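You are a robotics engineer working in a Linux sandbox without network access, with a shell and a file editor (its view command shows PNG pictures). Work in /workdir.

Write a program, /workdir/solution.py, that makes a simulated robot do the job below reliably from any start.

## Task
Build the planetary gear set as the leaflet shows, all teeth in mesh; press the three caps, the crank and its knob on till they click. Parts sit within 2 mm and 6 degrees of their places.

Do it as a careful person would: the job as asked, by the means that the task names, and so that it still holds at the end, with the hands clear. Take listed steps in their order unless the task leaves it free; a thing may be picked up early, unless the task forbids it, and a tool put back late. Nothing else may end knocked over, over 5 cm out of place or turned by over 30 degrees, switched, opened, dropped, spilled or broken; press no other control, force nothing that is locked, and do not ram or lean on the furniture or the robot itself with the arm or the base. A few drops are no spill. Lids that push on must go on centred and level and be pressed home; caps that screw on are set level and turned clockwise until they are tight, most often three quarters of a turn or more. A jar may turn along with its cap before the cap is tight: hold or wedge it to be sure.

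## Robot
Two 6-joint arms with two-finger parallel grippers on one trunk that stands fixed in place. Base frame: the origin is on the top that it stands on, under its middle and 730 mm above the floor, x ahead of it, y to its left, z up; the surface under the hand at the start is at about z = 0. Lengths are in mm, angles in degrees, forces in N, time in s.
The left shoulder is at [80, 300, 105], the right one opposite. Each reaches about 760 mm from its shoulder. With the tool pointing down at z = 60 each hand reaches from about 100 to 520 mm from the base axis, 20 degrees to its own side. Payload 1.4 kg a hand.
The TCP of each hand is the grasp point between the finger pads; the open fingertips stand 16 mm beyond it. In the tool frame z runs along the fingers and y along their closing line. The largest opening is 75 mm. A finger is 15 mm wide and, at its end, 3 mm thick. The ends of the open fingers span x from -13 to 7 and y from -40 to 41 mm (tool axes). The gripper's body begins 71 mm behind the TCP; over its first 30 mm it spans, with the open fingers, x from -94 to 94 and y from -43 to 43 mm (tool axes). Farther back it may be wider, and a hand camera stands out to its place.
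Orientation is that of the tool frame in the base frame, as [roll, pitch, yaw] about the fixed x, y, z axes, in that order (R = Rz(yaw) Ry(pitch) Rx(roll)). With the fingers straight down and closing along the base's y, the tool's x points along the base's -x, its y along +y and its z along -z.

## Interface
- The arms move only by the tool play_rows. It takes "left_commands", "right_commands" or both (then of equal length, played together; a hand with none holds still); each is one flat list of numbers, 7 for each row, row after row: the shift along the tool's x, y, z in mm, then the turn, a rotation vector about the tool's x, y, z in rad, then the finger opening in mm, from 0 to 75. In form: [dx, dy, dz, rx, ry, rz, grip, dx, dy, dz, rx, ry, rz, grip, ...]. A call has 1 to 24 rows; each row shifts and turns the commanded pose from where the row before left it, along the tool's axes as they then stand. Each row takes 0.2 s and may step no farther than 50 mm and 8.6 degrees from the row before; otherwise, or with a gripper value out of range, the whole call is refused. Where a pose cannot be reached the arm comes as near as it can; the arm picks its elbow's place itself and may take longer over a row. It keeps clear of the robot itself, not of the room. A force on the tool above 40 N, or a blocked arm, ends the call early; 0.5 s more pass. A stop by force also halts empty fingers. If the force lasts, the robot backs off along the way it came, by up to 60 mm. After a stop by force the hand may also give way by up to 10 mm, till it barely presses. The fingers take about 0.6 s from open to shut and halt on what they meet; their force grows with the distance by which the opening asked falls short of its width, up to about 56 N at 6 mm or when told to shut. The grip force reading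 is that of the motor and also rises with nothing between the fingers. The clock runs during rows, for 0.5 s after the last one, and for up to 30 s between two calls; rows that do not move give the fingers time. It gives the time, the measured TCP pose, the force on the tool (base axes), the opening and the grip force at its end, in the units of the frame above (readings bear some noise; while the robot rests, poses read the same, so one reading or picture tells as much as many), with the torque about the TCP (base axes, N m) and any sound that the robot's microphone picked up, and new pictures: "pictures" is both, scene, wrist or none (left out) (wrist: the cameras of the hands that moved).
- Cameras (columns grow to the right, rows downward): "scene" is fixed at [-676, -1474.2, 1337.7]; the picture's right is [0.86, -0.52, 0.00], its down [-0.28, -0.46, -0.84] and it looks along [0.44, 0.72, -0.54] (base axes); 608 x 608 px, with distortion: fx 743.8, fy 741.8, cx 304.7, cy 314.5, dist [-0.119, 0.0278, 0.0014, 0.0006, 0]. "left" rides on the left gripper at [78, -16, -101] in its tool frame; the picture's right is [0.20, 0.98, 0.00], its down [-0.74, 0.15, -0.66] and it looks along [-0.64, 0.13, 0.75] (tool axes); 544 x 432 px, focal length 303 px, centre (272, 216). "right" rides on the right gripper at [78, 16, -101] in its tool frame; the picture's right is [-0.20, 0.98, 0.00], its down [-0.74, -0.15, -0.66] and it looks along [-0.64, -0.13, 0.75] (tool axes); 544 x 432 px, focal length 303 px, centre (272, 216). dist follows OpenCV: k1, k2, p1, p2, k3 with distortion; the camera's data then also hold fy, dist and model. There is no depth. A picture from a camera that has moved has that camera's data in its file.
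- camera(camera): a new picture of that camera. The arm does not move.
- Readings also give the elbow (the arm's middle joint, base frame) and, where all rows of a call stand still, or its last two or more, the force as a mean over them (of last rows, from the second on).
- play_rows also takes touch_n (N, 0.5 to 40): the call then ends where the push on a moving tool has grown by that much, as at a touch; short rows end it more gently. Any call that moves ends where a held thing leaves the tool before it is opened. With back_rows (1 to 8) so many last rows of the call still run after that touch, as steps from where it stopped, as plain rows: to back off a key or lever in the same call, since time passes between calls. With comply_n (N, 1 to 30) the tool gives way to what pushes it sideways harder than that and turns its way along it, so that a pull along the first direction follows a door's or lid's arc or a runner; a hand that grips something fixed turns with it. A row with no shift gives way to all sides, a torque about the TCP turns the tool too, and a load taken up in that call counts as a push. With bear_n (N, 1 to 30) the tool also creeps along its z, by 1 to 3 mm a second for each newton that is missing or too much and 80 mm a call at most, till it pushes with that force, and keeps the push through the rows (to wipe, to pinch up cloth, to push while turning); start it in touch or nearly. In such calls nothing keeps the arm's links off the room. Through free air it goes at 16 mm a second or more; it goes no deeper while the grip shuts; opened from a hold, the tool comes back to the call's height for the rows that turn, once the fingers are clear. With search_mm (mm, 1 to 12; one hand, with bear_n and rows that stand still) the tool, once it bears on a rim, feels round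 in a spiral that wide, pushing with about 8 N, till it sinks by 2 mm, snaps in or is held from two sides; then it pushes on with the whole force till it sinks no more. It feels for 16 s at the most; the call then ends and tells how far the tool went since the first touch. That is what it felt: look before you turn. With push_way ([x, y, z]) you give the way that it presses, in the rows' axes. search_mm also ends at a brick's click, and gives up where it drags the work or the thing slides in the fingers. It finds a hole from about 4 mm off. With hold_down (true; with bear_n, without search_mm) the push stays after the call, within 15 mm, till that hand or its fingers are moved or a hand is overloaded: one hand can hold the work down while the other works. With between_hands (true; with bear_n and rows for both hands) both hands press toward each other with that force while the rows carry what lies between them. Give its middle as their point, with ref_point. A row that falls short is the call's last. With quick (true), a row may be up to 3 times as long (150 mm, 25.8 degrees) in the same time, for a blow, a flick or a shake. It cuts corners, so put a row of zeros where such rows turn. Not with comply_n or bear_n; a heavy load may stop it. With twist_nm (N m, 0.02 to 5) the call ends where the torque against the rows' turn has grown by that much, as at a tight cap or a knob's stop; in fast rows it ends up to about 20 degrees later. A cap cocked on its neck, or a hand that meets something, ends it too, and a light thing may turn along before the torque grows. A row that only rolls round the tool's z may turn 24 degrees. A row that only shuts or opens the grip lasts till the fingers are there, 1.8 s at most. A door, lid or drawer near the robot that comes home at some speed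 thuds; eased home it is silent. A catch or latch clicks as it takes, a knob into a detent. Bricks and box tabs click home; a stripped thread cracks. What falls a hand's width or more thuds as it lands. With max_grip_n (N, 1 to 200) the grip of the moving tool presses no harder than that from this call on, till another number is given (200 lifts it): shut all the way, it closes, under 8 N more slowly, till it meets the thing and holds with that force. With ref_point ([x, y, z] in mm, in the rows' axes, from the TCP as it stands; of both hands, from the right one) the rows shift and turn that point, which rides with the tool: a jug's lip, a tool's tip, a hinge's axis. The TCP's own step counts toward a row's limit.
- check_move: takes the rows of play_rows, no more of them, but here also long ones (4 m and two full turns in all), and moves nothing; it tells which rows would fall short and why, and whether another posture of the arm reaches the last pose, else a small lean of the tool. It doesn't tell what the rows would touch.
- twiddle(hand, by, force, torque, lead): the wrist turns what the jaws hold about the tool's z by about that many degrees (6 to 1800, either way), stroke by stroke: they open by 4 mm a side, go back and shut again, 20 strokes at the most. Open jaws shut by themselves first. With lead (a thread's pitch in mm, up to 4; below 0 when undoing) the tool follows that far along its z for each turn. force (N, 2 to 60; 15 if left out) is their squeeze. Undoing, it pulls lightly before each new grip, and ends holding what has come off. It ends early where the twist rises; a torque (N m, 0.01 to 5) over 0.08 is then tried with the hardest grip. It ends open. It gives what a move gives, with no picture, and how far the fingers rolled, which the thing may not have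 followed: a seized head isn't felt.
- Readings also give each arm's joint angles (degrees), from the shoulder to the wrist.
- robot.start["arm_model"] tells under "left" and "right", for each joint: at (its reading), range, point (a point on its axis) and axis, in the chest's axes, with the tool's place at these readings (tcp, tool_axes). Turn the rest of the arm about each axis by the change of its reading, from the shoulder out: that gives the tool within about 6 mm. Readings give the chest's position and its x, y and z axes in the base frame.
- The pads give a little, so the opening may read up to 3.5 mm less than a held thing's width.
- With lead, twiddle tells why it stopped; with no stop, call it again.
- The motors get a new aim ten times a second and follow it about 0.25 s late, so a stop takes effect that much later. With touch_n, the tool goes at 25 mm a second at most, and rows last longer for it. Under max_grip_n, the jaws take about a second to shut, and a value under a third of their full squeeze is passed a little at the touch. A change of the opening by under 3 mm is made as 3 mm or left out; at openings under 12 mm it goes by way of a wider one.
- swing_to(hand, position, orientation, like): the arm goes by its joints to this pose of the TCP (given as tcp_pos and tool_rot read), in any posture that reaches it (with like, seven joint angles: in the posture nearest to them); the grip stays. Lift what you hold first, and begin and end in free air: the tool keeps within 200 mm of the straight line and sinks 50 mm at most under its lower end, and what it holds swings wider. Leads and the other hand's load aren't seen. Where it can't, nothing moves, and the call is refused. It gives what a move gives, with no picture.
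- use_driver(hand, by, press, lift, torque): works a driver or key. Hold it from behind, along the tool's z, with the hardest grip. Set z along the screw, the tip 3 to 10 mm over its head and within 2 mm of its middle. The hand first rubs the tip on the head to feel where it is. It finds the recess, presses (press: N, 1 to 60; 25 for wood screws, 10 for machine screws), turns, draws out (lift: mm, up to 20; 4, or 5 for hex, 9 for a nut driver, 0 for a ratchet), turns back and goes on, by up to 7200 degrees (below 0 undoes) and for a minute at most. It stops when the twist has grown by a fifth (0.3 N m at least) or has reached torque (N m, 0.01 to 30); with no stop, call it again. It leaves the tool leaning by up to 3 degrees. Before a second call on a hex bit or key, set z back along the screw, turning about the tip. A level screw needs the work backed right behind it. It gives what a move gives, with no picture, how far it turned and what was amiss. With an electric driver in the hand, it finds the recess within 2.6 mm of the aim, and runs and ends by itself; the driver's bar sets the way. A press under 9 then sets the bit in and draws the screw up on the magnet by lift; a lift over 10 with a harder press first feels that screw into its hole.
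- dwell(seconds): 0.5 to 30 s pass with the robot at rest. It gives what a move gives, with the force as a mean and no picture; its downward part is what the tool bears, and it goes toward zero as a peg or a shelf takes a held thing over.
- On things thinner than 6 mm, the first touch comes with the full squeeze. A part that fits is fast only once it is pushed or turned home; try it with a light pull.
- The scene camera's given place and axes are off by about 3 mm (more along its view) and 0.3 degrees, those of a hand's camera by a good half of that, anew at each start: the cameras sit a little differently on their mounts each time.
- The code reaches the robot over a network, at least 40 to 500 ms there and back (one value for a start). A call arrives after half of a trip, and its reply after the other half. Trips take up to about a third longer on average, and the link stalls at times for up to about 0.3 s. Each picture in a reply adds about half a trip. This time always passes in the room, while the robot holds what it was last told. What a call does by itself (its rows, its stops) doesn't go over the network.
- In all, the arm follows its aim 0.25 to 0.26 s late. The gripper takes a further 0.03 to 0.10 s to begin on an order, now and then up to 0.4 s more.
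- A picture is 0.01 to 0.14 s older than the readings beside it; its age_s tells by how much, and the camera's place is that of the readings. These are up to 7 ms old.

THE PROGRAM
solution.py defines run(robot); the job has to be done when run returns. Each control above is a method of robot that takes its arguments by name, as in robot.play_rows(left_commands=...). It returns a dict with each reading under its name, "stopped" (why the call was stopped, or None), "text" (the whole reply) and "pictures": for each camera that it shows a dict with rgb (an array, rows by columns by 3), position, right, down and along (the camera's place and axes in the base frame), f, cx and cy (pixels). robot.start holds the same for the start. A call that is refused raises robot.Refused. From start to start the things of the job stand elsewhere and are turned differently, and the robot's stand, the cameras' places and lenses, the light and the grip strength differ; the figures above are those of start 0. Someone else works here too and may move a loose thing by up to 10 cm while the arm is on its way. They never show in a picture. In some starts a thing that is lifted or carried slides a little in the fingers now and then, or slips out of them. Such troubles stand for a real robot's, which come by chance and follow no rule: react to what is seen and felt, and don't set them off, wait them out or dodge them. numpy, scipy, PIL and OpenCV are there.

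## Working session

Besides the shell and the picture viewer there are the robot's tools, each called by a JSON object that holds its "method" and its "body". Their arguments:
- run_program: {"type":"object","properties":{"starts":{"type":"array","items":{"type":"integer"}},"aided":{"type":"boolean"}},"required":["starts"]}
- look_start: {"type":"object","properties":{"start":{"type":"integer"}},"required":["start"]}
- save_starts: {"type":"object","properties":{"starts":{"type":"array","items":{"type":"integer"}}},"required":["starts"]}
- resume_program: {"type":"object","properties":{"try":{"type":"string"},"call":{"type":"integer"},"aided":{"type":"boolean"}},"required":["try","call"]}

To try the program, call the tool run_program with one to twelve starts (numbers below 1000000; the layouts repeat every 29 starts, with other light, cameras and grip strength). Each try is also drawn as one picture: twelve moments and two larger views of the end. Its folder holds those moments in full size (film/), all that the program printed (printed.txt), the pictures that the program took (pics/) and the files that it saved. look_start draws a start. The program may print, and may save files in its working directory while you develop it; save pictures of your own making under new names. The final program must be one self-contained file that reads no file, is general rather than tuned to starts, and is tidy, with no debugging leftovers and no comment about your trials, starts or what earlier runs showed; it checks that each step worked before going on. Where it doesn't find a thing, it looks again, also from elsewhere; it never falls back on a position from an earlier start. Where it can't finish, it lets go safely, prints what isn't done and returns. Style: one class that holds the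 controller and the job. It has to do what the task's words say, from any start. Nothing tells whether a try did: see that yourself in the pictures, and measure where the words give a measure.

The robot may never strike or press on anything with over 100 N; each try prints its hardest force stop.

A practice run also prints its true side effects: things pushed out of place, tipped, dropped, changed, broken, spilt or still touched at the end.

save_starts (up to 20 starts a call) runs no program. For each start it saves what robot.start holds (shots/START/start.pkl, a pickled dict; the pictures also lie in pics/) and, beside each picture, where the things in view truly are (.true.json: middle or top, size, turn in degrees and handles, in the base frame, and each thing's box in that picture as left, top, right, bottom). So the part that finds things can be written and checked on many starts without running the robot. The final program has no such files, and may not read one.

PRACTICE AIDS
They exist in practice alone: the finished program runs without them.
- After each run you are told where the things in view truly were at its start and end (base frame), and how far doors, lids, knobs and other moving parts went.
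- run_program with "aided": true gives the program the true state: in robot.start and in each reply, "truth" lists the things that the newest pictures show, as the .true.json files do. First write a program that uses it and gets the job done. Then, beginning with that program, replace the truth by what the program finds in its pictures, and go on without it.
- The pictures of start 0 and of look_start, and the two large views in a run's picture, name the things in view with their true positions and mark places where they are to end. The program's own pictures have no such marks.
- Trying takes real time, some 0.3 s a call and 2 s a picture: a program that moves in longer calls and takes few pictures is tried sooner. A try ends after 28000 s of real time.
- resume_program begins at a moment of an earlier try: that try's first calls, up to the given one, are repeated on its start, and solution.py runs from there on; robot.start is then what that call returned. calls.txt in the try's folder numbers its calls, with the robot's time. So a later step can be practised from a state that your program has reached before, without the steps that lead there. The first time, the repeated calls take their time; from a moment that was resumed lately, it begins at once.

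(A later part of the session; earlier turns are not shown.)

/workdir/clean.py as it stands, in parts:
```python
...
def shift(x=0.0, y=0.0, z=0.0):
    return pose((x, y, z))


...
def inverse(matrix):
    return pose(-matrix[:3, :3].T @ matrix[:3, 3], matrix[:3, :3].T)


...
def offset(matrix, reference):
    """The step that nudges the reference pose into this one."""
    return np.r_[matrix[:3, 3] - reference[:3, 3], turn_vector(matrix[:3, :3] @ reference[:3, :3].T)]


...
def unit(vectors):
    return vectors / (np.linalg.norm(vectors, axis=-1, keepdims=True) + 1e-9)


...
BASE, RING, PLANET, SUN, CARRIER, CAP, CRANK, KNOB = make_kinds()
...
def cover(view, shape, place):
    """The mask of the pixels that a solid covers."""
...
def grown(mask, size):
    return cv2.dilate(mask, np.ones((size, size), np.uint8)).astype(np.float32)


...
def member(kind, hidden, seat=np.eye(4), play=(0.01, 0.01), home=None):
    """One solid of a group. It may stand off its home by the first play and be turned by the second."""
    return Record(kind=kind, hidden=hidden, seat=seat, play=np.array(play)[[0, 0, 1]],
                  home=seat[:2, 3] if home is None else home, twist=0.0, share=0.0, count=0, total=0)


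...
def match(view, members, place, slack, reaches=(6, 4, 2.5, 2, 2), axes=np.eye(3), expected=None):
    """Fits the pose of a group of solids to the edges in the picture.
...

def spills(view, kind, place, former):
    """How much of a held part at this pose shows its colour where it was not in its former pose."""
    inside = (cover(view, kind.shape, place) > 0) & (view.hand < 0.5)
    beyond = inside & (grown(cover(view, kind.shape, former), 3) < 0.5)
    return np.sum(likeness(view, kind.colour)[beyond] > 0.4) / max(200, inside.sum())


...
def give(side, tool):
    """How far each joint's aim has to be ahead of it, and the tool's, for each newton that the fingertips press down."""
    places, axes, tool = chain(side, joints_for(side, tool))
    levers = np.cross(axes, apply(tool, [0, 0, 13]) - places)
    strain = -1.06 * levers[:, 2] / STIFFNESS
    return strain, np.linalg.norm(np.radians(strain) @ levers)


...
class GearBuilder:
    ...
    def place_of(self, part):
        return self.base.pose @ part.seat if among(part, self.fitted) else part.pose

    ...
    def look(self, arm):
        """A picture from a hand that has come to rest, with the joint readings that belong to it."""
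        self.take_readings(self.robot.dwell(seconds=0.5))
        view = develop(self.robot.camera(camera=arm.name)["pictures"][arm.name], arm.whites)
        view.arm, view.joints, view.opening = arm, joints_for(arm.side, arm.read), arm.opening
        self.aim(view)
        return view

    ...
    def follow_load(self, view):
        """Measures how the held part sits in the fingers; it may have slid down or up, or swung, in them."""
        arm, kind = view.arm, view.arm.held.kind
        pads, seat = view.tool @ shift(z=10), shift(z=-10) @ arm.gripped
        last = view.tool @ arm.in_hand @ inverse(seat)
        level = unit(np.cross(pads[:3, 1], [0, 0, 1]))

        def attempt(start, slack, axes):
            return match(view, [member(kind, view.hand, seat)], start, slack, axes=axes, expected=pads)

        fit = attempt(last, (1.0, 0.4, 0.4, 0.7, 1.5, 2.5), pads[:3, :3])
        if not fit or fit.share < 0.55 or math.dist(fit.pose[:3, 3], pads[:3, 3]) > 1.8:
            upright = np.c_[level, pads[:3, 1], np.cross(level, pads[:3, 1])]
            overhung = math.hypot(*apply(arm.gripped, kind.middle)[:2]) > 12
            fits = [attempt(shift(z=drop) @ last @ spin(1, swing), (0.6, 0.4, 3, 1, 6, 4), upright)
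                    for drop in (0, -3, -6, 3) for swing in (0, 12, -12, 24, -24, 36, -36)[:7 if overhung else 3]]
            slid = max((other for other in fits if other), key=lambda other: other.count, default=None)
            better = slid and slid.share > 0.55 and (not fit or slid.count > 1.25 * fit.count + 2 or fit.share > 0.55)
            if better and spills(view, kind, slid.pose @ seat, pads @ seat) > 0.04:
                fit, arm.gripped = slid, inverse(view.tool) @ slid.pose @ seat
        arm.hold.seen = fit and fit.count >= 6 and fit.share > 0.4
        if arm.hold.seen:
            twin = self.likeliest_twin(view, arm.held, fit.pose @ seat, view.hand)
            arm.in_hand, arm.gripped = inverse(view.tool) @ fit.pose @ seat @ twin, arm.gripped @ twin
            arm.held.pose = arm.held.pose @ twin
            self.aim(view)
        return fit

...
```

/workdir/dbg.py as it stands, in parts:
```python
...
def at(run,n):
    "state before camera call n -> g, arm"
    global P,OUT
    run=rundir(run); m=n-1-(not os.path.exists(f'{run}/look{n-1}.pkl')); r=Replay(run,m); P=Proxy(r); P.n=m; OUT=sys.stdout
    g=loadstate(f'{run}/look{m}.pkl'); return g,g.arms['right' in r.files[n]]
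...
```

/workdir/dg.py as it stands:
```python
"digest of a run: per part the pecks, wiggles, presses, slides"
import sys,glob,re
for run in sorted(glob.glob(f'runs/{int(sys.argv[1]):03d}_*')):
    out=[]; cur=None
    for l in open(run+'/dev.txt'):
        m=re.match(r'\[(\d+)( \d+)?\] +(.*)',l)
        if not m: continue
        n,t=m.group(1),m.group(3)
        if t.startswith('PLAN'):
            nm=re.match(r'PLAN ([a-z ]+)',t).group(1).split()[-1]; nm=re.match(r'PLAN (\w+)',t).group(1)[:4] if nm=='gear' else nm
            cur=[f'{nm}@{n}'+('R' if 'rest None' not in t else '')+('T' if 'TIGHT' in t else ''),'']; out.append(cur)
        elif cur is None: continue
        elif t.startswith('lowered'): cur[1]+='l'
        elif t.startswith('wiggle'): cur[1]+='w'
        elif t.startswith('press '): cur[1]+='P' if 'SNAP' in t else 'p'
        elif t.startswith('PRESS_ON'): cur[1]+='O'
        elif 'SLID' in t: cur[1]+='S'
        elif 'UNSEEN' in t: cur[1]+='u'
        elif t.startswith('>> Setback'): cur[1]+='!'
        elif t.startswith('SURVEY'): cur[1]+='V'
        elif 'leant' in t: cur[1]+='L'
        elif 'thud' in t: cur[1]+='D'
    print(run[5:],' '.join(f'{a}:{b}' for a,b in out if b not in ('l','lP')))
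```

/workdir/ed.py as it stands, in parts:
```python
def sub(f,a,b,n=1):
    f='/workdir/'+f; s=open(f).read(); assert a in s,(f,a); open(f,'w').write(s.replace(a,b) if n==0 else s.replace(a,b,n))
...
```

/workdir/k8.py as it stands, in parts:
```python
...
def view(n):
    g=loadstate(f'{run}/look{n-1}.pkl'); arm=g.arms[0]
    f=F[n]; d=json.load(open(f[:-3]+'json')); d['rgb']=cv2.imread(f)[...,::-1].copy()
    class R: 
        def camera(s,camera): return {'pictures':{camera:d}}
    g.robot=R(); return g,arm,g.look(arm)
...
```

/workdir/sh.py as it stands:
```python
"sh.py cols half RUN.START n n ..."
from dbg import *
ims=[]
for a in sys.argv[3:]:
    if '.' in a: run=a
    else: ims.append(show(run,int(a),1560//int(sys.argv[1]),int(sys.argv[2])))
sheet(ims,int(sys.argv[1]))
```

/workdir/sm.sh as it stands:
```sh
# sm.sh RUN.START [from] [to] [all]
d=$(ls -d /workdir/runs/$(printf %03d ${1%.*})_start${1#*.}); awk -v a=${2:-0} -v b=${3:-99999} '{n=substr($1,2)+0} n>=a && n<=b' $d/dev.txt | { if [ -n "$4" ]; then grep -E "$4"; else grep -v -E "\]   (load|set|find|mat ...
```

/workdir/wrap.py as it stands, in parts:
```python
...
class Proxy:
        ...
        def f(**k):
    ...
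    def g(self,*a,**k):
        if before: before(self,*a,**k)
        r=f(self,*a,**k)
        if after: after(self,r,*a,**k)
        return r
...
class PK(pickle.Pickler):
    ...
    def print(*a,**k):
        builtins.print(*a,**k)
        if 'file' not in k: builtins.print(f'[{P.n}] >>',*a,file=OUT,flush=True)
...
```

{"method": "run_program", "body": {"starts": [108,109,110,111,112,113,114,115]}}

```text
start 108: the program ran to its end; ended at 943 s after 693 calls; force stops 0; side effects: none; picture: runs/046_start108/film.png
truly, at the start (base frame, mm): gear base middle [342.0, 140.0, 18.0], turned -77.0 degrees; ring gear middle [449.0, 314.0, 6.0], turned -90.0 degrees; planet gear middle [484.0, -25.0, 6.0], turned -134.0 degrees; planet gear middle [157.0, -67.0, 6.0], turned 91.0 degrees; planet gear middle [351.0, -100.0, 6.0], turned -7.0 degrees; sun gear middle [339.0, -181.0, 21.0], turned -96.0 degrees; planet carrier middle [298.0, 328.0, 4.0], turned 174.0 degrees; pin cap middle [386.0, -27.0, 6.0], turned 171.0 degrees; pin cap middle [309.0, -50.0, 6.0], turned 161.0 degrees; pin cap middle [323.0, 269.0, 6.0], turned 23.0 degrees; crank arm middle [490.0, -181.0, 9.0], turned -121.0 degrees; crank knob middle [288.0, -5.0, 7.0], turned -39.0 degrees; brass sleeve middle [400.0, -325.0, 18.0], turned -82.0 degrees; square stem middle [485.0, -280.0, 60.0], turned -90.0 degrees; vise head middle [390.0, -255.0, 23.0], turned -98.0 degrees; knurled nut middle [320.0, -350.0, 7.0], turned 90.0 degrees
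truly, at the end (base frame, mm): gear base middle [345.0, 142.0, 18.0], turned -76.0 degrees; ring gear middle [345.0, 141.0, 15.0], turned -84.0 degrees; planet gear middle [324.0, 163.0, 15.0], turned 3.0 degrees; planet gear middle [337.0, 113.0, 15.0], turned 93.0 degrees; planet gear middle [374.0, 150.0, 15.0], turned 61.0 degrees; sun gear middle [345.0, 142.0, 30.0], turned 164.0 degrees; planet carrier middle [340.0, 147.0, 25.0], turned 44.0 degrees; pin cap middle [374.0, 149.0, 36.0], turned 40.0 degrees; pin cap middle [324.0, 163.0, 36.0], turned -173.0 degrees; pin cap middle [337.0, 113.0, 36.0], turned -126.0 degrees; crank arm middle [328.0, 147.0, 52.0], turned 164.0 degrees; crank knob middle [308.0, 152.0, 63.0], turned 131.0 degrees; jaw shaft middle [305.0, -480.0, 24.0], turned 90.0 degrees; knurled nut middle [320.0, -350.0, 7.0], turned 90.0 degrees; rotary crank middle [317.0, -269.0, 12.0], turned -80.0 degrees; brass sleeve middle [400.0, -325.0, 18.0], turned -82.0 degrees
The gear set is built.

start 109: the program ran to its end; ended at 962 s after 722 calls; force stops 0; side effects: none; picture: runs/046_start109/film.png
truly, at the start (base frame, mm): gear base middle [365.0, 6.0, 18.0], turned -94.0 degrees; ring gear middle [425.0, 249.0, 6.0], turned -62.0 degrees; planet gear middle [334.0, -265.0, 6.0], turned 169.0 degrees; planet gear middle [146.0, -143.0, 6.0], turned -178.0 degrees; planet gear middle [504.0, 12.0, 6.0], turned -63.0 degrees; sun gear middle [231.0, 36.0, 21.0], turned 137.0 degrees; planet carrier middle [286.0, 184.0, 4.0], turned -80.0 degrees; pin cap middle [416.0, 110.0, 6.0], turned 126.0 degrees; pin cap middle [257.0, -239.0, 6.0], turned 177.0 degrees; pin cap middle [513.0, 122.0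, 6.0], turned 68.0 degrees; crank arm middle [235.0, -48.0, 9.0], turned -38.0 degrees; crank knob middle [413.0, -163.0, 7.0], turned -60.0 degrees; vise head middle [390.0, -355.0, 23.0], turned -98.0 degrees; square stem middle [485.0, -380.0, 60.0], turned -90.0 degrees; rotary crank middle [317.0, -369.0, 12.0], turned -80.0 degrees; brass sleeve middle [400.0, -425.0, 18.0], turned -82.0 degrees
truly, at the end (base frame, mm): gear base middle [362.0, 4.0, 18.0], turned -94.0 degrees; ring gear middle [362.0, 5.0, 15.0], turned -143.0 degrees; planet gear middle [349.0, 31.0, 15.0], turned -167.0 degrees; planet gear middle [346.0, -21.0, 15.0], turned 42.0 degrees; planet gear middle [392.0, 2.0, 15.0], turned -74.0 degrees; sun gear middle [362.0, 4.0, 30.0], turned -65.0 degrees; planet carrier middle [358.0, -2.0, 25.0], turned 145.0 degrees; pin cap middle [345.0, -21.0, 36.0], turned -38.0 degrees; pin cap middle [349.0, 31.0, 36.0], turned -61.0 degrees; pin cap middle [392.0, 2.0, 36.0], turned -116.0 degrees; crank arm middle [378.0, 12.0, 52.0], turned 25.0 degrees; crank knob middle [396.0, 20.0, 63.0], turned 104.0 degrees; knurled nut middle [320.0, -450.0, 7.0], turned 90.0 degrees; rotary crank middle [317.0, -369.0, 12.0], turned -80.0 degrees; brass sleeve middle [400.0, -425.0, 18.0], turned -82.0 degrees; jaw shaft middle [305.0, -580.0, 24.0], turned 90.0 degrees
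The gear set is built.

start 110: the program ran to its end; ended at 966 s after 666 calls; force stops 0; side effects: none; picture: runs/046_start110/film.png
truly, at the start (base frame, mm): gear base middle [437.0, 33.0, 18.0], turned 157.0 degrees; ring gear middle [440.0, 240.0, 6.0], turned 21.0 degrees; planet gear middle [304.0, -100.0, 6.0], turned -163.0 degrees; planet gear middle [460.0, -196.0, 6.0], turned -86.0 degrees; planet gear middle [272.0, 29.0, 6.0], turned 173.0 degrees; sun gear middle [270.0, -33.0, 21.0], turned 4.0 degrees; planet carrier middle [265.0, 194.0, 4.0], turned 167.0 degrees; pin cap middle [323.0, -4.0, 6.0], turned 169.0 degrees; pin cap middle [321.0, 67.0, 6.0], turned 70.0 degrees; pin cap middle [218.0, 12.0, 6.0], turned 144.0 degrees; crank arm middle [342.0, -223.0, 9.0], turned -44.0 degrees; crank knob middle [329.0, 121.0, 7.0], turned 77.0 degrees; vise head middle [390.0, -305.0, 23.0], turned -98.0 degrees; square stem middle [485.0, -330.0, 60.0], turned -90.0 degrees; brass sleeve middle [400.0, -375.0, 18.0], turned -82.0 degrees; rotary crank middle [317.0, -319.0, 12.0], turned -80.0 degrees
truly, at the end (base frame, mm): gear base middle [435.0, 35.0, 18.0], turned 155.0 degrees; ring gear middle [435.0, 35.0, 15.0], turned 117.0 degrees; planet gear middle [465.0, 38.0, 15.0], turned -36.0 degrees; planet gear middle [418.0, 59.0, 15.0], turned -96.0 degrees; planet gear middle [423.0, 8.0, 15.0], turned -8.0 degrees; sun gear middle [435.0, 35.0, 30.0], turned -115.0 degrees; planet carrier middle [432.0, 29.0, 25.0], turned 155.0 degrees; pin cap middle [423.0, 8.0, 36.0], turned -145.0 degrees; pin cap middle [465.0, 38.0, 36.0], turned -68.0 degrees; pin cap middle [418.0, 60.0, 36.0], turned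 -17.0 degrees; crank arm middle [419.0, 43.0, 52.0], turned 155.0 degrees; crank knob middle [401.0, 51.0, 63.0], turned -175.0 degrees; knurled nut middle [320.0, -400.0, 7.0], turned 90.0 degrees; jaw shaft middle [305.0, -530.0, 24.0], turned 90.0 degrees; rotary crank middle [317.0, -319.0, 12.0], turned -80.0 degrees; brass sleeve middle [400.0, -375.0, 18.0], turned -82.0 degrees
Setback: the planet gear cannot be fitted as it is held.
The gear set is built.

start 111: the program ran to its end; ended at 909 s after 694 calls; force stops 0; side effects: none; picture: runs/046_start111/film.png
truly, at the start (base frame, mm): gear base middle [416.0, -50.0, 18.0], turned 158.0 degrees; ring gear middle [421.0, 189.0, 6.0], turned -95.0 degrees; planet gear middle [362.0, -177.0, 6.0], turned 178.0 degrees; planet gear middle [376.0, 83.0, 6.0], turned 14.0 degrees; planet gear middle [482.0, -259.0, 6.0], turned -22.0 degrees; sun gear middle [199.0, -178.0, 21.0], turned -157.0 degrees; planet carrier middle [306.0, 120.0, 4.0], turned -94.0 degrees; pin cap middle [231.0, 186.0, 6.0], turned -103.0 degrees; pin cap middle [216.0, -240.0, 6.0], turned 55.0 degrees; pin cap middle [301.0, -181.0, 6.0], turned 108.0 degrees; crank arm middle [378.0, -280.0, 9.0], turned -85.0 degrees; crank knob middle [214.0, 110.0, 7.0], turned -59.0 degrees; vise head middle [390.0, -355.0, 23.0], turned -98.0 degrees; square stem middle [485.0, -380.0, 60.0], turned -90.0 degrees; rotary crank middle [317.0, -369.0, 12.0], turned -80.0 degrees; brass sleeve middle [400.0, -425.0, 18.0], turned -82.0 degrees
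truly, at the end (base frame, mm): gear base middle [419.0, -51.0, 18.0], turned 158.0 degrees; ring gear middle [418.0, -50.0, 15.0], turned 19.0 degrees; planet gear middle [400.0, -27.0, 15.0], turned -125.0 degrees; planet gear middle [408.0, -79.0, 15.0], turned 115.0 degrees; planet gear middle [448.0, -46.0, 15.0], turned -63.0 degrees; sun gear middle [418.0, -51.0, 30.0], turned 67.0 degrees; planet carrier middle [425.0, -50.0, 25.0], turned -82.0 degrees; pin cap middle [448.0, -47.0, 36.0], turned 72.0 degrees; pin cap middle [407.0, -78.0, 36.0], turned 91.0 degrees; pin cap middle [400.0, -27.0, 36.0], turned 63.0 degrees; crank arm middle [402.0, -44.0, 52.0], turned 158.0 degrees; crank knob middle [383.0, -37.0, 63.0], turned -129.0 degrees; knurled nut middle [320.0, -450.0, 7.0], turned 90.0 degrees; rotary crank middle [317.0, -369.0, 12.0], turned -80.0 degrees; brass sleeve middle [400.0, -425.0, 18.0], turned -82.0 degrees; vise head middle [390.0, -355.0, 23.0], turned -98.0 degrees
The gear set is built.

start 112: the program ran to its end; ended at 983 s after 725 calls; force stops 0; side effects: none; picture: runs/046_start112/film.png
truly, at the start (base frame, mm): gear base middle [389.0, 21.0, 18.0], turned 0.0 degrees; ring gear middle [406.0, 187.0, 6.0], turned -167.0 degrees; planet gear middle [437.0, -267.0, 6.0], turned 19.0 degrees; planet gear middle [253.0, 2.0, 6.0], turned 169.0 degrees; planet gear middle [175.0, -214.0, 6.0], turned 41.0 degrees; sun gear middle [280.0, -158.0, 21.0], turned -41.0 degrees; planet carrier middle [159.0, 32.0, 4.0], turned 103.0 degrees; pin cap middle [367.0, -239.0, 6.0], turned -59.0 degrees; pin cap middle [235.0, 195.0, 6.0], turned -177.0 degrees; pin cap middle [196.0, 166.0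, 6.0], turned 173.0 degrees; crank arm middle [436.0, -155.0, 9.0], turned 169.0 degrees; crank knob middle [296.0, -266.0, 7.0], turned 20.0 degrees; square stem middle [435.0, -380.0, 60.0], turned -90.0 degrees; vise head middle [340.0, -355.0, 23.0], turned -98.0 degrees; brass sleeve middle [350.0, -425.0, 18.0], turned -82.0 degrees; rotary crank middle [267.0, -369.0, 12.0], turned -80.0 degrees
truly, at the end (base frame, mm): gear base middle [389.0, 21.0, 18.0], turned 0.0 degrees; ring gear middle [389.0, 21.0, 15.0], turned -128.0 degrees; planet gear middle [389.0, 51.0, 15.0], turned 169.0 degrees; planet gear middle [363.0, 5.0, 15.0], turned -42.0 degrees; planet gear middle [416.0, 6.0, 15.0], turned 51.0 degrees; sun gear middle [389.0, 20.0, 30.0], turned 89.0 degrees; planet carrier middle [389.0, 28.0, 25.0], turned 0.0 degrees; pin cap middle [363.0, 5.0, 36.0], turned 79.0 degrees; pin cap middle [415.0, 6.0, 36.0], turned -80.0 degrees; pin cap middle [389.0, 51.0, 36.0], turned -150.0 degrees; crank arm middle [407.0, 20.0, 52.0], turned -1.0 degrees; crank knob middle [427.0, 20.0, 63.0], turned -124.0 degrees; knurled nut middle [270.0, -450.0, 7.0], turned 90.0 degrees; rotary crank middle [267.0, -369.0, 12.0], turned -80.0 degrees; brass sleeve middle [350.0, -425.0, 18.0], turned -82.0 degrees; vise head middle [340.0, -355.0, 23.0], turned -98.0 degrees
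Setback: the pin cap cannot be fitted as it is held.
The gear set is built.

start 113: the program ran to its end; ended at 1078 s after 754 calls; force stops 0; side effects: none; picture: runs/046_start113/film.png
truly, at the start (base frame, mm): gear base middle [391.0, 128.0, 18.0], turned -74.0 degrees; ring gear middle [458.0, 309.0, 6.0], turned -165.0 degrees; planet gear middle [248.0, 120.0, 6.0], turned -25.0 degrees; planet gear middle [350.0, -31.0, 6.0], turned -114.0 degrees; planet gear middle [434.0, -112.0, 6.0], turned 84.0 degrees; sun gear middle [360.0, -136.0, 21.0], turned 149.0 degrees; planet carrier middle [241.0, 222.0, 4.0], turned 118.0 degrees; pin cap middle [513.0, 127.0, 6.0], turned 89.0 degrees; pin cap middle [288.0, -46.0, 6.0], turned -13.0 degrees; pin cap middle [410.0, 8.0, 6.0], turned 87.0 degrees; crank arm middle [232.0, 40.0, 9.0], turned 116.0 degrees; crank knob middle [165.0, 64.0, 7.0], turned -151.0 degrees; brass sleeve middle [400.0, -275.0, 18.0], turned -82.0 degrees; vise head middle [390.0, -205.0, 23.0], turned -98.0 degrees; vise pedestal middle [420.0, -420.0, 16.0], turned -90.0 degrees; jaw shaft middle [305.0, -430.0, 24.0], turned 90.0 degrees
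truly, at the end (base frame, mm): gear base middle [391.0, 131.0, 18.0], turned -74.0 degrees; ring gear middle [391.0, 131.0, 15.0], turned -163.0 degrees; planet gear middle [420.0, 139.0, 15.0], turned -86.0 degrees; planet gear middle [383.0, 101.0, 15.0], turned 66.0 degrees; planet gear middle [369.0, 151.0, 15.0], turned -26.0 degrees; sun gear middle [390.0, 131.0, 30.0], turned -165.0 degrees; planet carrier middle [397.0, 133.0, 25.0], turned -75.0 degrees; pin cap middle [383.0, 102.0, 36.0], turned -62.0 degrees; pin cap middle [369.0, 152.0, 36.0], turned -117.0 degrees; pin cap middle [419.0, 139.0, 36.0], turned 60.0 degrees; crank arm middle [395.0, 113.0, 52.0], turned -75.0 degrees; crank knob middle [400.0, 94.0, 63.0], turned -125.0 degrees; jaw shaft middle [305.0, -430.0, 24.0], turned 90.0 degrees; knurled nut middle [320.0, -300.0, 7.0], turned 90.0 degrees; bobbin rest middle [322.0, -618.0, 23.0], turned -93.0 degrees; vise pedestal middle [420.0, -420.0, 16.0], turned -90.0 degrees
Setback: the planet gear cannot be fitted as it is held.
The gear set is built.

start 114: the program ran to its end; ended at 923 s after 756 calls; force stops 0; side effects: none; picture: runs/046_start114/film.png
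truly, at the start (base frame, mm): gear base middle [400.0, 147.0, 18.0], turned -178.0 degrees; ring gear middle [367.0, 353.0, 6.0], turned -112.0 degrees; planet gear middle [391.0, 26.0, 6.0], turned -156.0 degrees; planet gear middle [275.0, 25.0, 6.0], turned -96.0 degrees; planet gear middle [447.0, -74.0, 6.0], turned -9.0 degrees; sun gear middle [504.0, 83.0, 21.0], turned -85.0 degrees; planet carrier middle [249.0, 216.0, 4.0], turned 110.0 degrees; pin cap middle [144.0, 24.0, 6.0], turned 24.0 degrees; pin cap middle [510.0, 180.0, 6.0], turned 151.0 degrees; crank arm middle [197.0, 68.0, 9.0], turned -2.0 degrees; crank knob middle [213.0, -46.0, 7.0], turned 42.0 degrees; brass sleeve middle [400.0, -275.0, 18.0], turned -82.0 degrees; vise head middle [390.0, -205.0, 23.0], turned -98.0 degrees; vise pedestal middle [420.0, -420.0, 16.0], turned -90.0 degrees; jaw shaft middle [305.0, -430.0, 24.0], turned 90.0 degrees; travel vise leaflet middle [644.0, -420.0, 133.0], turned -90.0 degrees
truly, at the end (base frame, mm): gear base middle [398.0, 148.0, 18.0], turned -180.0 degrees; ring gear middle [398.0, 148.0, 15.0], turned 32.0 degrees; planet gear middle [399.0, 118.0, 15.0], turned 49.0 degrees; planet gear middle [424.0, 163.0, 15.0], turned -128.0 degrees; planet gear middle [372.0, 163.0, 15.0], turned -101.0 degrees; sun gear middle [398.0, 148.0, 30.0], turned 148.0 degrees; planet carrier middle [405.0, 151.0, 25.0], turned -61.0 degrees; pin cap middle [424.0, 163.0, 36.0], turned 69.0 degrees; pin cap middle [372.0, 163.0, 36.0], turned -124.0 degrees; pin cap middle [398.0, 118.0, 36.0], turned 127.0 degrees; crank arm middle [408.0, 163.0, 52.0], turned 59.0 degrees; crank knob middle [418.0, 180.0, 63.0], turned 119.0 degrees; jaw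 shaft middle [305.0, -430.0, 24.0], turned 90.0 degrees; knurled nut middle [320.0, -300.0, 7.0], turned 90.0 degrees; bobbin rest middle [322.0, -618.0, 23.0], turned -93.0 degrees; vise pedestal middle [420.0, -420.0, 16.0], turned -90.0 degrees
Setback: the planet gear cannot be fitted as it is held.
The gear set is built.

start 115: the program ran to its end; ended at 1038 s after 727 calls; force stops 0; side effects: none; picture: runs/046_start115/film.png
truly, at the start (base frame, mm): gear base middle [389.0, 11.0, 18.0], turned -87.0 degrees; ring gear middle [456.0, 167.0, 6.0], turned -114.0 degrees; planet gear middle [327.0, -146.0, 6.0], turned 174.0 degrees; planet gear middle [252.0, -234.0, 6.0], turned -168.0 degrees; planet gear middle [232.0, 168.0, 6.0], turned 39.0 degrees; sun gear middle [152.0, -47.0, 21.0], turned -58.0 degrees; planet carrier middle [305.0, 264.0, 4.0], turned 26.0 degrees; pin cap middle [507.0, 38.0, 6.0], turned 19.0 degrees; pin cap middle [214.0, -44.0, 6.0], turned -139.0 degrees; pin cap middle [379.0, -222.0, 6.0], turned 27.0 degrees; crank arm middle [490.0, -132.0, 9.0], turned -30.0 degrees; crank knob middle [344.0, 151.0, 7.0], turned 162.0 degrees; vise head middle [390.0, -305.0, 23.0], turned -98.0 degrees; square stem middle [485.0, -330.0, 60.0], turned -90.0 degrees; brass sleeve middle [400.0, -375.0, 18.0], turned -82.0 degrees; rotary crank middle [317.0, -319.0, 12.0], turned -80.0 degrees
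truly, at the end (base frame, mm): gear base middle [389.0, 14.0, 18.0], turned -87.0 degrees; ring gear middle [389.0, 14.0, 15.0], turned -135.0 degrees; planet gear middle [372.0, 39.0, 15.0], turned -130.0 degrees; planet gear middle [419.0, 16.0, 15.0], turned -130.0 degrees; planet gear middle [376.0, -13.0, 15.0], turned -158.0 degrees; sun gear middle [388.0, 14.0, 30.0], turned 3.0 degrees; planet carrier middle [385.0, 8.0, 25.0], turned 152.0 degrees; pin cap middle [419.0, 16.0, 36.0], turned -138.0 degrees; pin cap middle [372.0, 39.0, 36.0], turned 120.0 degrees; pin cap middle [375.0, -13.0, 36.0], turned 136.0 degrees; crank arm middle [390.0, -4.0, 52.0], turned -87.0 degrees; crank knob middle [391.0, -24.0, 63.0], turned -27.0 degrees; knurled nut middle [320.0, -400.0, 7.0], turned 90.0 degrees; jaw shaft middle [305.0, -530.0, 24.0], turned 90.0 degrees; rotary crank middle [317.0, -319.0, 12.0], turned -80.0 degrees; brass sleeve middle [400.0, -375.0, 18.0], turned -82.0 degrees
The gear set is built.
```

```bash
cd /workdir && python dg.py 46
```

```text
046_start108 ring@54:Sl crank@493R: crank@527:llP knob@593:lppOP
046_start109 plan@189:lOw crank@484:lllpP knob@568:lppOpOP
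046_start110 ring@54:Sl plan@188:u plan@206:! crank@510:lpP knob@558:lppOP
046_start111 ring@54:uul plan@105:lwl carrier@305:lll knob@545:llllllppOP
046_start112 ring@54:Sl plan@90:lwl plan@142:lwl sun@241:lwl cap@399:S! crank@507R: crank@542:lllpP knob@602R:
046_start113 ring@54:Sl plan@152:lwl plan@216:! plan@267:lllllllwl crank@582:lpP knob@635:lppOP
046_start114 plan@225:! plan@263:lwl crank@552:lpP knob@601R: knob@637:lllppOP
046_start115 plan@102:ll plan@228:ll crank@522:lpP knob@579R: knob@610:lppOP
```

```bash
cd /workdir && for s in "46.110 206 240" "46.113 216 250" "46.114 225 262" "46.112 399 445" "44.104 139 170"; do echo == $s; sh sm.sh $s 'PLAN|load|lined|>>' | cut -c1-150; done
```

```text
== 46.110 206 240
[206 298] PLAN (366.1,-181.5 h33.8) right (367,-179,19 yaw79 pitch-15) 
[224 318]   load [ 0.18 -0.21  0.04 -0.06  0.16  0.12] 0.95/132  
[227 322]   load [-0.04 -0.05  0.05  0.21 -0.16 -0.  ] 0.96/129  
[233] >> Setback: the cannot be fitted as it is held.
[233 331] PLAN (319.3,-119.7 h15.2) left (319,-116,19 yaw-90 pitch15) 
== 46.113 216 250
[216 323] PLAN (446.9,-92.5 h26.7) left (443,-88,18 yaw-48 pitch25) 
== 46.114 225 262
[225 283] PLAN (450.7,-59.6 h25.2) left (447,-56,18 yaw-50 pitch20) 
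[251 309]   load [-1.31  0.45 -0.68 -0.02 -1.47  0.22] 0.93/75  
[255 318]   load [-0.06 -0.02 -0.1   0.32  0.53 -0.02] 0.97/77  
== 46.112 399 445
[399 530] PLAN pin cap (201.5,165.4 h23.6) left (200,165,18 yaw24 pitch-0) 
[420 562]   load [ 0.15 -0.02 -9.23  0.04 -2.87 -0.83] 0.88/14 SLID [0. 0.]
[423 569]   load [ 0.09  0.08 -0.    0.06  0.01 -0.67] 0.60/9  [0. 0.]
[431] >> Setback: the pin cap cannot be fitted as it is held.
[431 578] PLAN pin cap (239.6,-1.0 h15.7) left (238,-1,18 yaw16 pitch-0) 
== 44.104 139 170
[139 214] PLAN (286.8,-180.7 h15.9) right (289,-180,19 yaw31 pitch-15) 
[158 246]   load [-0.   -0.19  0.14  0.15  0.01  0.11] 0.94/129  
[161 251]   load [ 0.02  0.02  0.03  0.05 -0.21  0.16] 0.93/125  
[168] >> Setback: the cannot be fitted as it is held.
[168 261] PLAN (279.5,-119.8 h14.7) left (281,-117,19 yaw-120 pitch10) 
```

```bash
cd /workdir && sh sm.sh 46.112 399 470 . | grep -v " mat " | cut -c1-150; python sh.py 4 45 46.112 412 416 420 423 436 445 452 456
```

```text
[399 530]   set (398.8,23.1,0.2 h91.0 t0.4) 0.95/117 0.83/359 0.76/63 0.78/91 0.75/55 0.90/27 0.76/160 0.94/66 [-21.5, 100.7, -48.2, 100.4, 65.1, -120
[399 530] SEAT pin cap -0.3 True
[399 530] PLAN pin cap (201.5,165.4 h23.6) left (200,165,18 yaw24 pitch-0) 
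[405 548]   find (200.6,165.2 h18.8) True  [0. 0.]
[411 553]   find (201.2,165.6 h17.2) True  [0. 0.]
[416 557]   find* (201.2,165.6 h23.6) True [0. 0.]
[420 562]   load [ 0.15 -0.02 -9.23  0.04 -2.87 -0.83] 0.88/14 SLID [0. 0.]
[423 569]   load [ 0.09  0.08 -0.    0.06  0.01 -0.67] 0.60/9  [0. 0.]
[431] >> Setback: the pin cap cannot be fitted as it is held.
[431 578] PLAN pin cap (239.6,-1.0 h15.7) left (238,-1,18 yaw16 pitch-0) 
[434 580]   find (236.7,-1.3 h16.5) True  [0. 0.]
[440 585]   find (236.5,-1.5 h13.9) True  [0. 0.]
[443 588]   find* (236.6,-1.4 h15.7) True [0. 0.]
[447 592]   load [-0.3   0.05  0.55 -0.02 -0.02 -0.03] 1.00/19  [0. 0.]
[450 597]   load [ 0.04 -0.05 -0.16  0.01 -0.07  0.06] 0.83/15  [0. 0.]
[450 597]   set (399.1,25.0 h91.2 t0.2) 1.00/90 0.85/340 0.87/111 0.90/96 0.98/83 0.94/32 0.79/178 1.00/72 [-21.1, 101.5, -48.0, 102.1, 63.8, -120.1] 
[456 603]   set (399.3,24.8,0.2 h91.1 t0.2) 0.99/90 0.85/330 0.86/106 0.87/91 0.78/52 0.94/30 0.74/137 0.96/69 [-21.1, 101.7, -47.9, 103.7, 63.8, -119
[457 605]   lined (30.0,0.0,29.7 h-30.0) (398,53,58 yaw61 pitch0) [-0.06  0.21  9.38  0.17  0.14  0.07]
[459 607]   lowered 0.4 [ 0.05  0.14  0.4  -0.02  0.01 -0.14]
[461 611]       [] 11 z 46.3 F [0.1, 0.4, 20.3] o 12.8  heard: snap
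[463 613]   press 20 F [-0.33, -0.36, 19.9] peak [-0.4  1.4 -3.6] after [-0.1 -0.4 -1.  -0.4 -0.  -0.1] SNAP
[467 617]   set (398.8,25.0,0.2 h90.9 t0.2) 1.00/97 0.84/337 0.94/102 0.91/101 0.99/70 0.94/31 0.80/144 0.94/68 0.94/63 [-21.2, 101.7, -48.0, 102.6, 6
[467 617] SEAT pin cap -0.5 True
[467 617] PLAN pin cap (239.2,195.6 h-21.2) left (239,196,18 yaw-21 pitch-5) 
[470 623]   find (238.5,195.7 h-22.8) True  [0. 0.]
```

View /workdir/v/a.png

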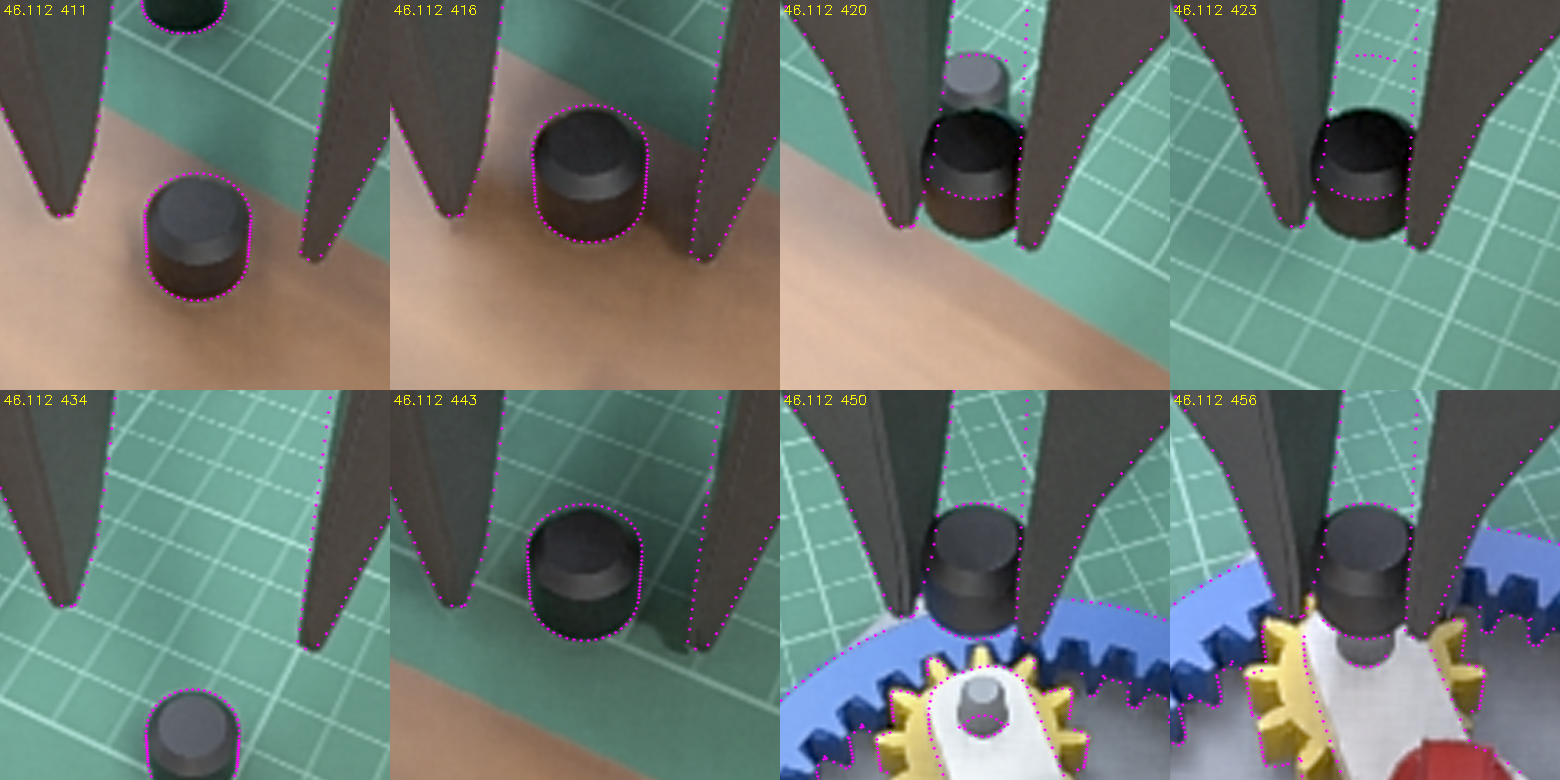

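```bash
cd /workdir && sed -n '/^def pixels/,/^def outline/p' src/c_vis.py; cp clean.py clean_old.py; cat > p_f.py <<'E'
exec(open('ed.py').read())
sub(C,'''def spills(view, kind, place, former):''','''def spills(view, kind, place, former, hidden):''')
sub(C,'''    inside = (cover(view, kind.shape, place) > 0) & (view.hand < 0.5)
    beyond''','''    inside = (cover(view, kind.shape, place) > 0) & (hidden < 0.5)
    beyond''')
sub(F,'''        level = unit(np.cross(pads[:3, 1], [0, 0, 1]))

        def attempt(start, slack, axes):
            return match(view, [member(kind, view.hand, seat)], start, slack, axes=axes, expected=pads)
''','''        level = unit(np.cross(pads[:3, 1], [0, 0, 1]))
        alike = [self.place_of(part) for part in self.loose + self.fitted if part.kind is kind and part is not arm.held]
        hidden = np.max([view.hand] + [grown(cover(view, kind.shape, place), 7) for place in alike], axis=0)

        def attempt(start, slack, axes):
            return match(view, [member(kind, hidden, seat)], start, slack, axes=axes, expected=pads)
''')
sub(F,'''spills(view, kind, slid.pose @ seat, pads @ seat) > 0.04''','''spills(view, kind, slid.pose @ seat, pads @ seat, hidden) > 0.04''')
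sub(D,'''    """How far each joint's aim has to be ahead of it, and the tool's, for each newton that the fingertips press down."""''','''    """How far the joints and the tool lag behind their aim, for each newton that the fingertips press down."""''')
E
python p_f.py; sh mk.sh; cat > z9.py <<'E'
from dbg import *
import dbg,re
np.set_printoptions(precision=1,suppress=True,floatmode='fixed')
for run in sorted(glob.glob('runs/'+sys.argv[1])):
    spec=run[5:8]+'.'+run.split('start')[1]
    for l in open(run+'/dev.txt'):
        m=re.match(r'\[(\d+) \d+\] +load \[(.*?)\] (\S+)',l)
        if not m: continue
        n=int(m.group(1)); g,arm=at(spec,n); dbg.OUT=open('/dev/null','w')
        if arm.held.kind not in (CAP,PLANET): continue
        v=g.look(arm); ih=arm.in_hand; f=g.follow_load(v)
        new=offset(arm.in_hand@inverse(ih)@shift(z=10),shift(z=10)); old=np.array(m.group(2).split(),float)
        if np.abs((new-old)*[1,1,1,.5,.5,.3]).max()>0.25 or not arm.hold.seen: print(spec,n,arm.held.kind.name,old,m.group(3),'->',new,f and f'{f.share:.2f}/{f.count}',flush=True)
E
time python z9.py '046*'
```

```text
def pixels(view, points):
    """Where points, given in the camera's own axes, show in its picture."""
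    return points[..., :2] / np.maximum(points[..., 2:], 5.0) * view.focal + view.centre


def project(view, points):
    return pixels(view, apply(inverse(view.pose), points))


def ground_point(view, pixel, height):
    """Where the line of sight through a pixel comes down to that height."""
    ray = view.pose[:3, :3] @ np.r_[(pixel - view.centre) / view.focal, 1]
    return view.pose[:3, 3] + ray * (height - view.pose[2, 3]) / min(ray[2], -0.02)


def sample(image, places, outside=0.0):
    places = np.asarray(places, np.float32)
    if places.ndim == 2:
        return sample(image, places[:, None], outside)[:, 0]
    return cv2.remap(image, places[..., 0], places[..., 1], cv2.INTER_LINEAR, borderValue=outside)


def cover(view, shape, place):
    """The mask of the pixels that a solid covers."""
    mask = np.zeros(view.image.shape[:2], np.uint8)
    local = inverse(view.pose) @ place
    front = np.sum((inverse(local)[:3, 3] - shape.quads[:, 0]) * shape.facing, axis=1) > 0

    def corners(points):
        return np.round(np.clip(pixels(view, apply(local, points)), -2000, 2000) * 16).astype(np.int32)

    for quad in corners(shape.quads[front]):
        cv2.fillConvexPoly(mask, quad, 1, shift=4)
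    for lid in shape.lids:
        cv2.fillPoly(mask, [corners(loop) for loop in lid], 1, shift=4)
    return mask


def grown(mask, size):
    return cv2.dilate(mask, np.ones((size, size), np.uint8)).astype(np.float32)


def outline(view, shape, place, hidden):
046.111 238 planet gear [-0.4 -0.1  0.2  0.0  0.3 -0.3] 0.73/85 -> [-0.4 -0.1  0.3 -0.2 -0.5 -0.6] 0.98/79
046.112 420 pin cap [ 0.1 -0.0 -9.2  0.0 -2.9 -0.8] 0.88/14 -> [-0.1  0.1 -0.0 -0.0  0.0 -0.1] 0.90/9
046.113 290 planet gear [-0.1  0.1  0.1 -0.1 -0.3 -0.0] 0.73/90 -> [-0.1 -0.1  0.1 -0.2 -1.0  0.7] 0.95/74
real	0m13.249s
user	0m12.697s
sys	0m0.548s
```

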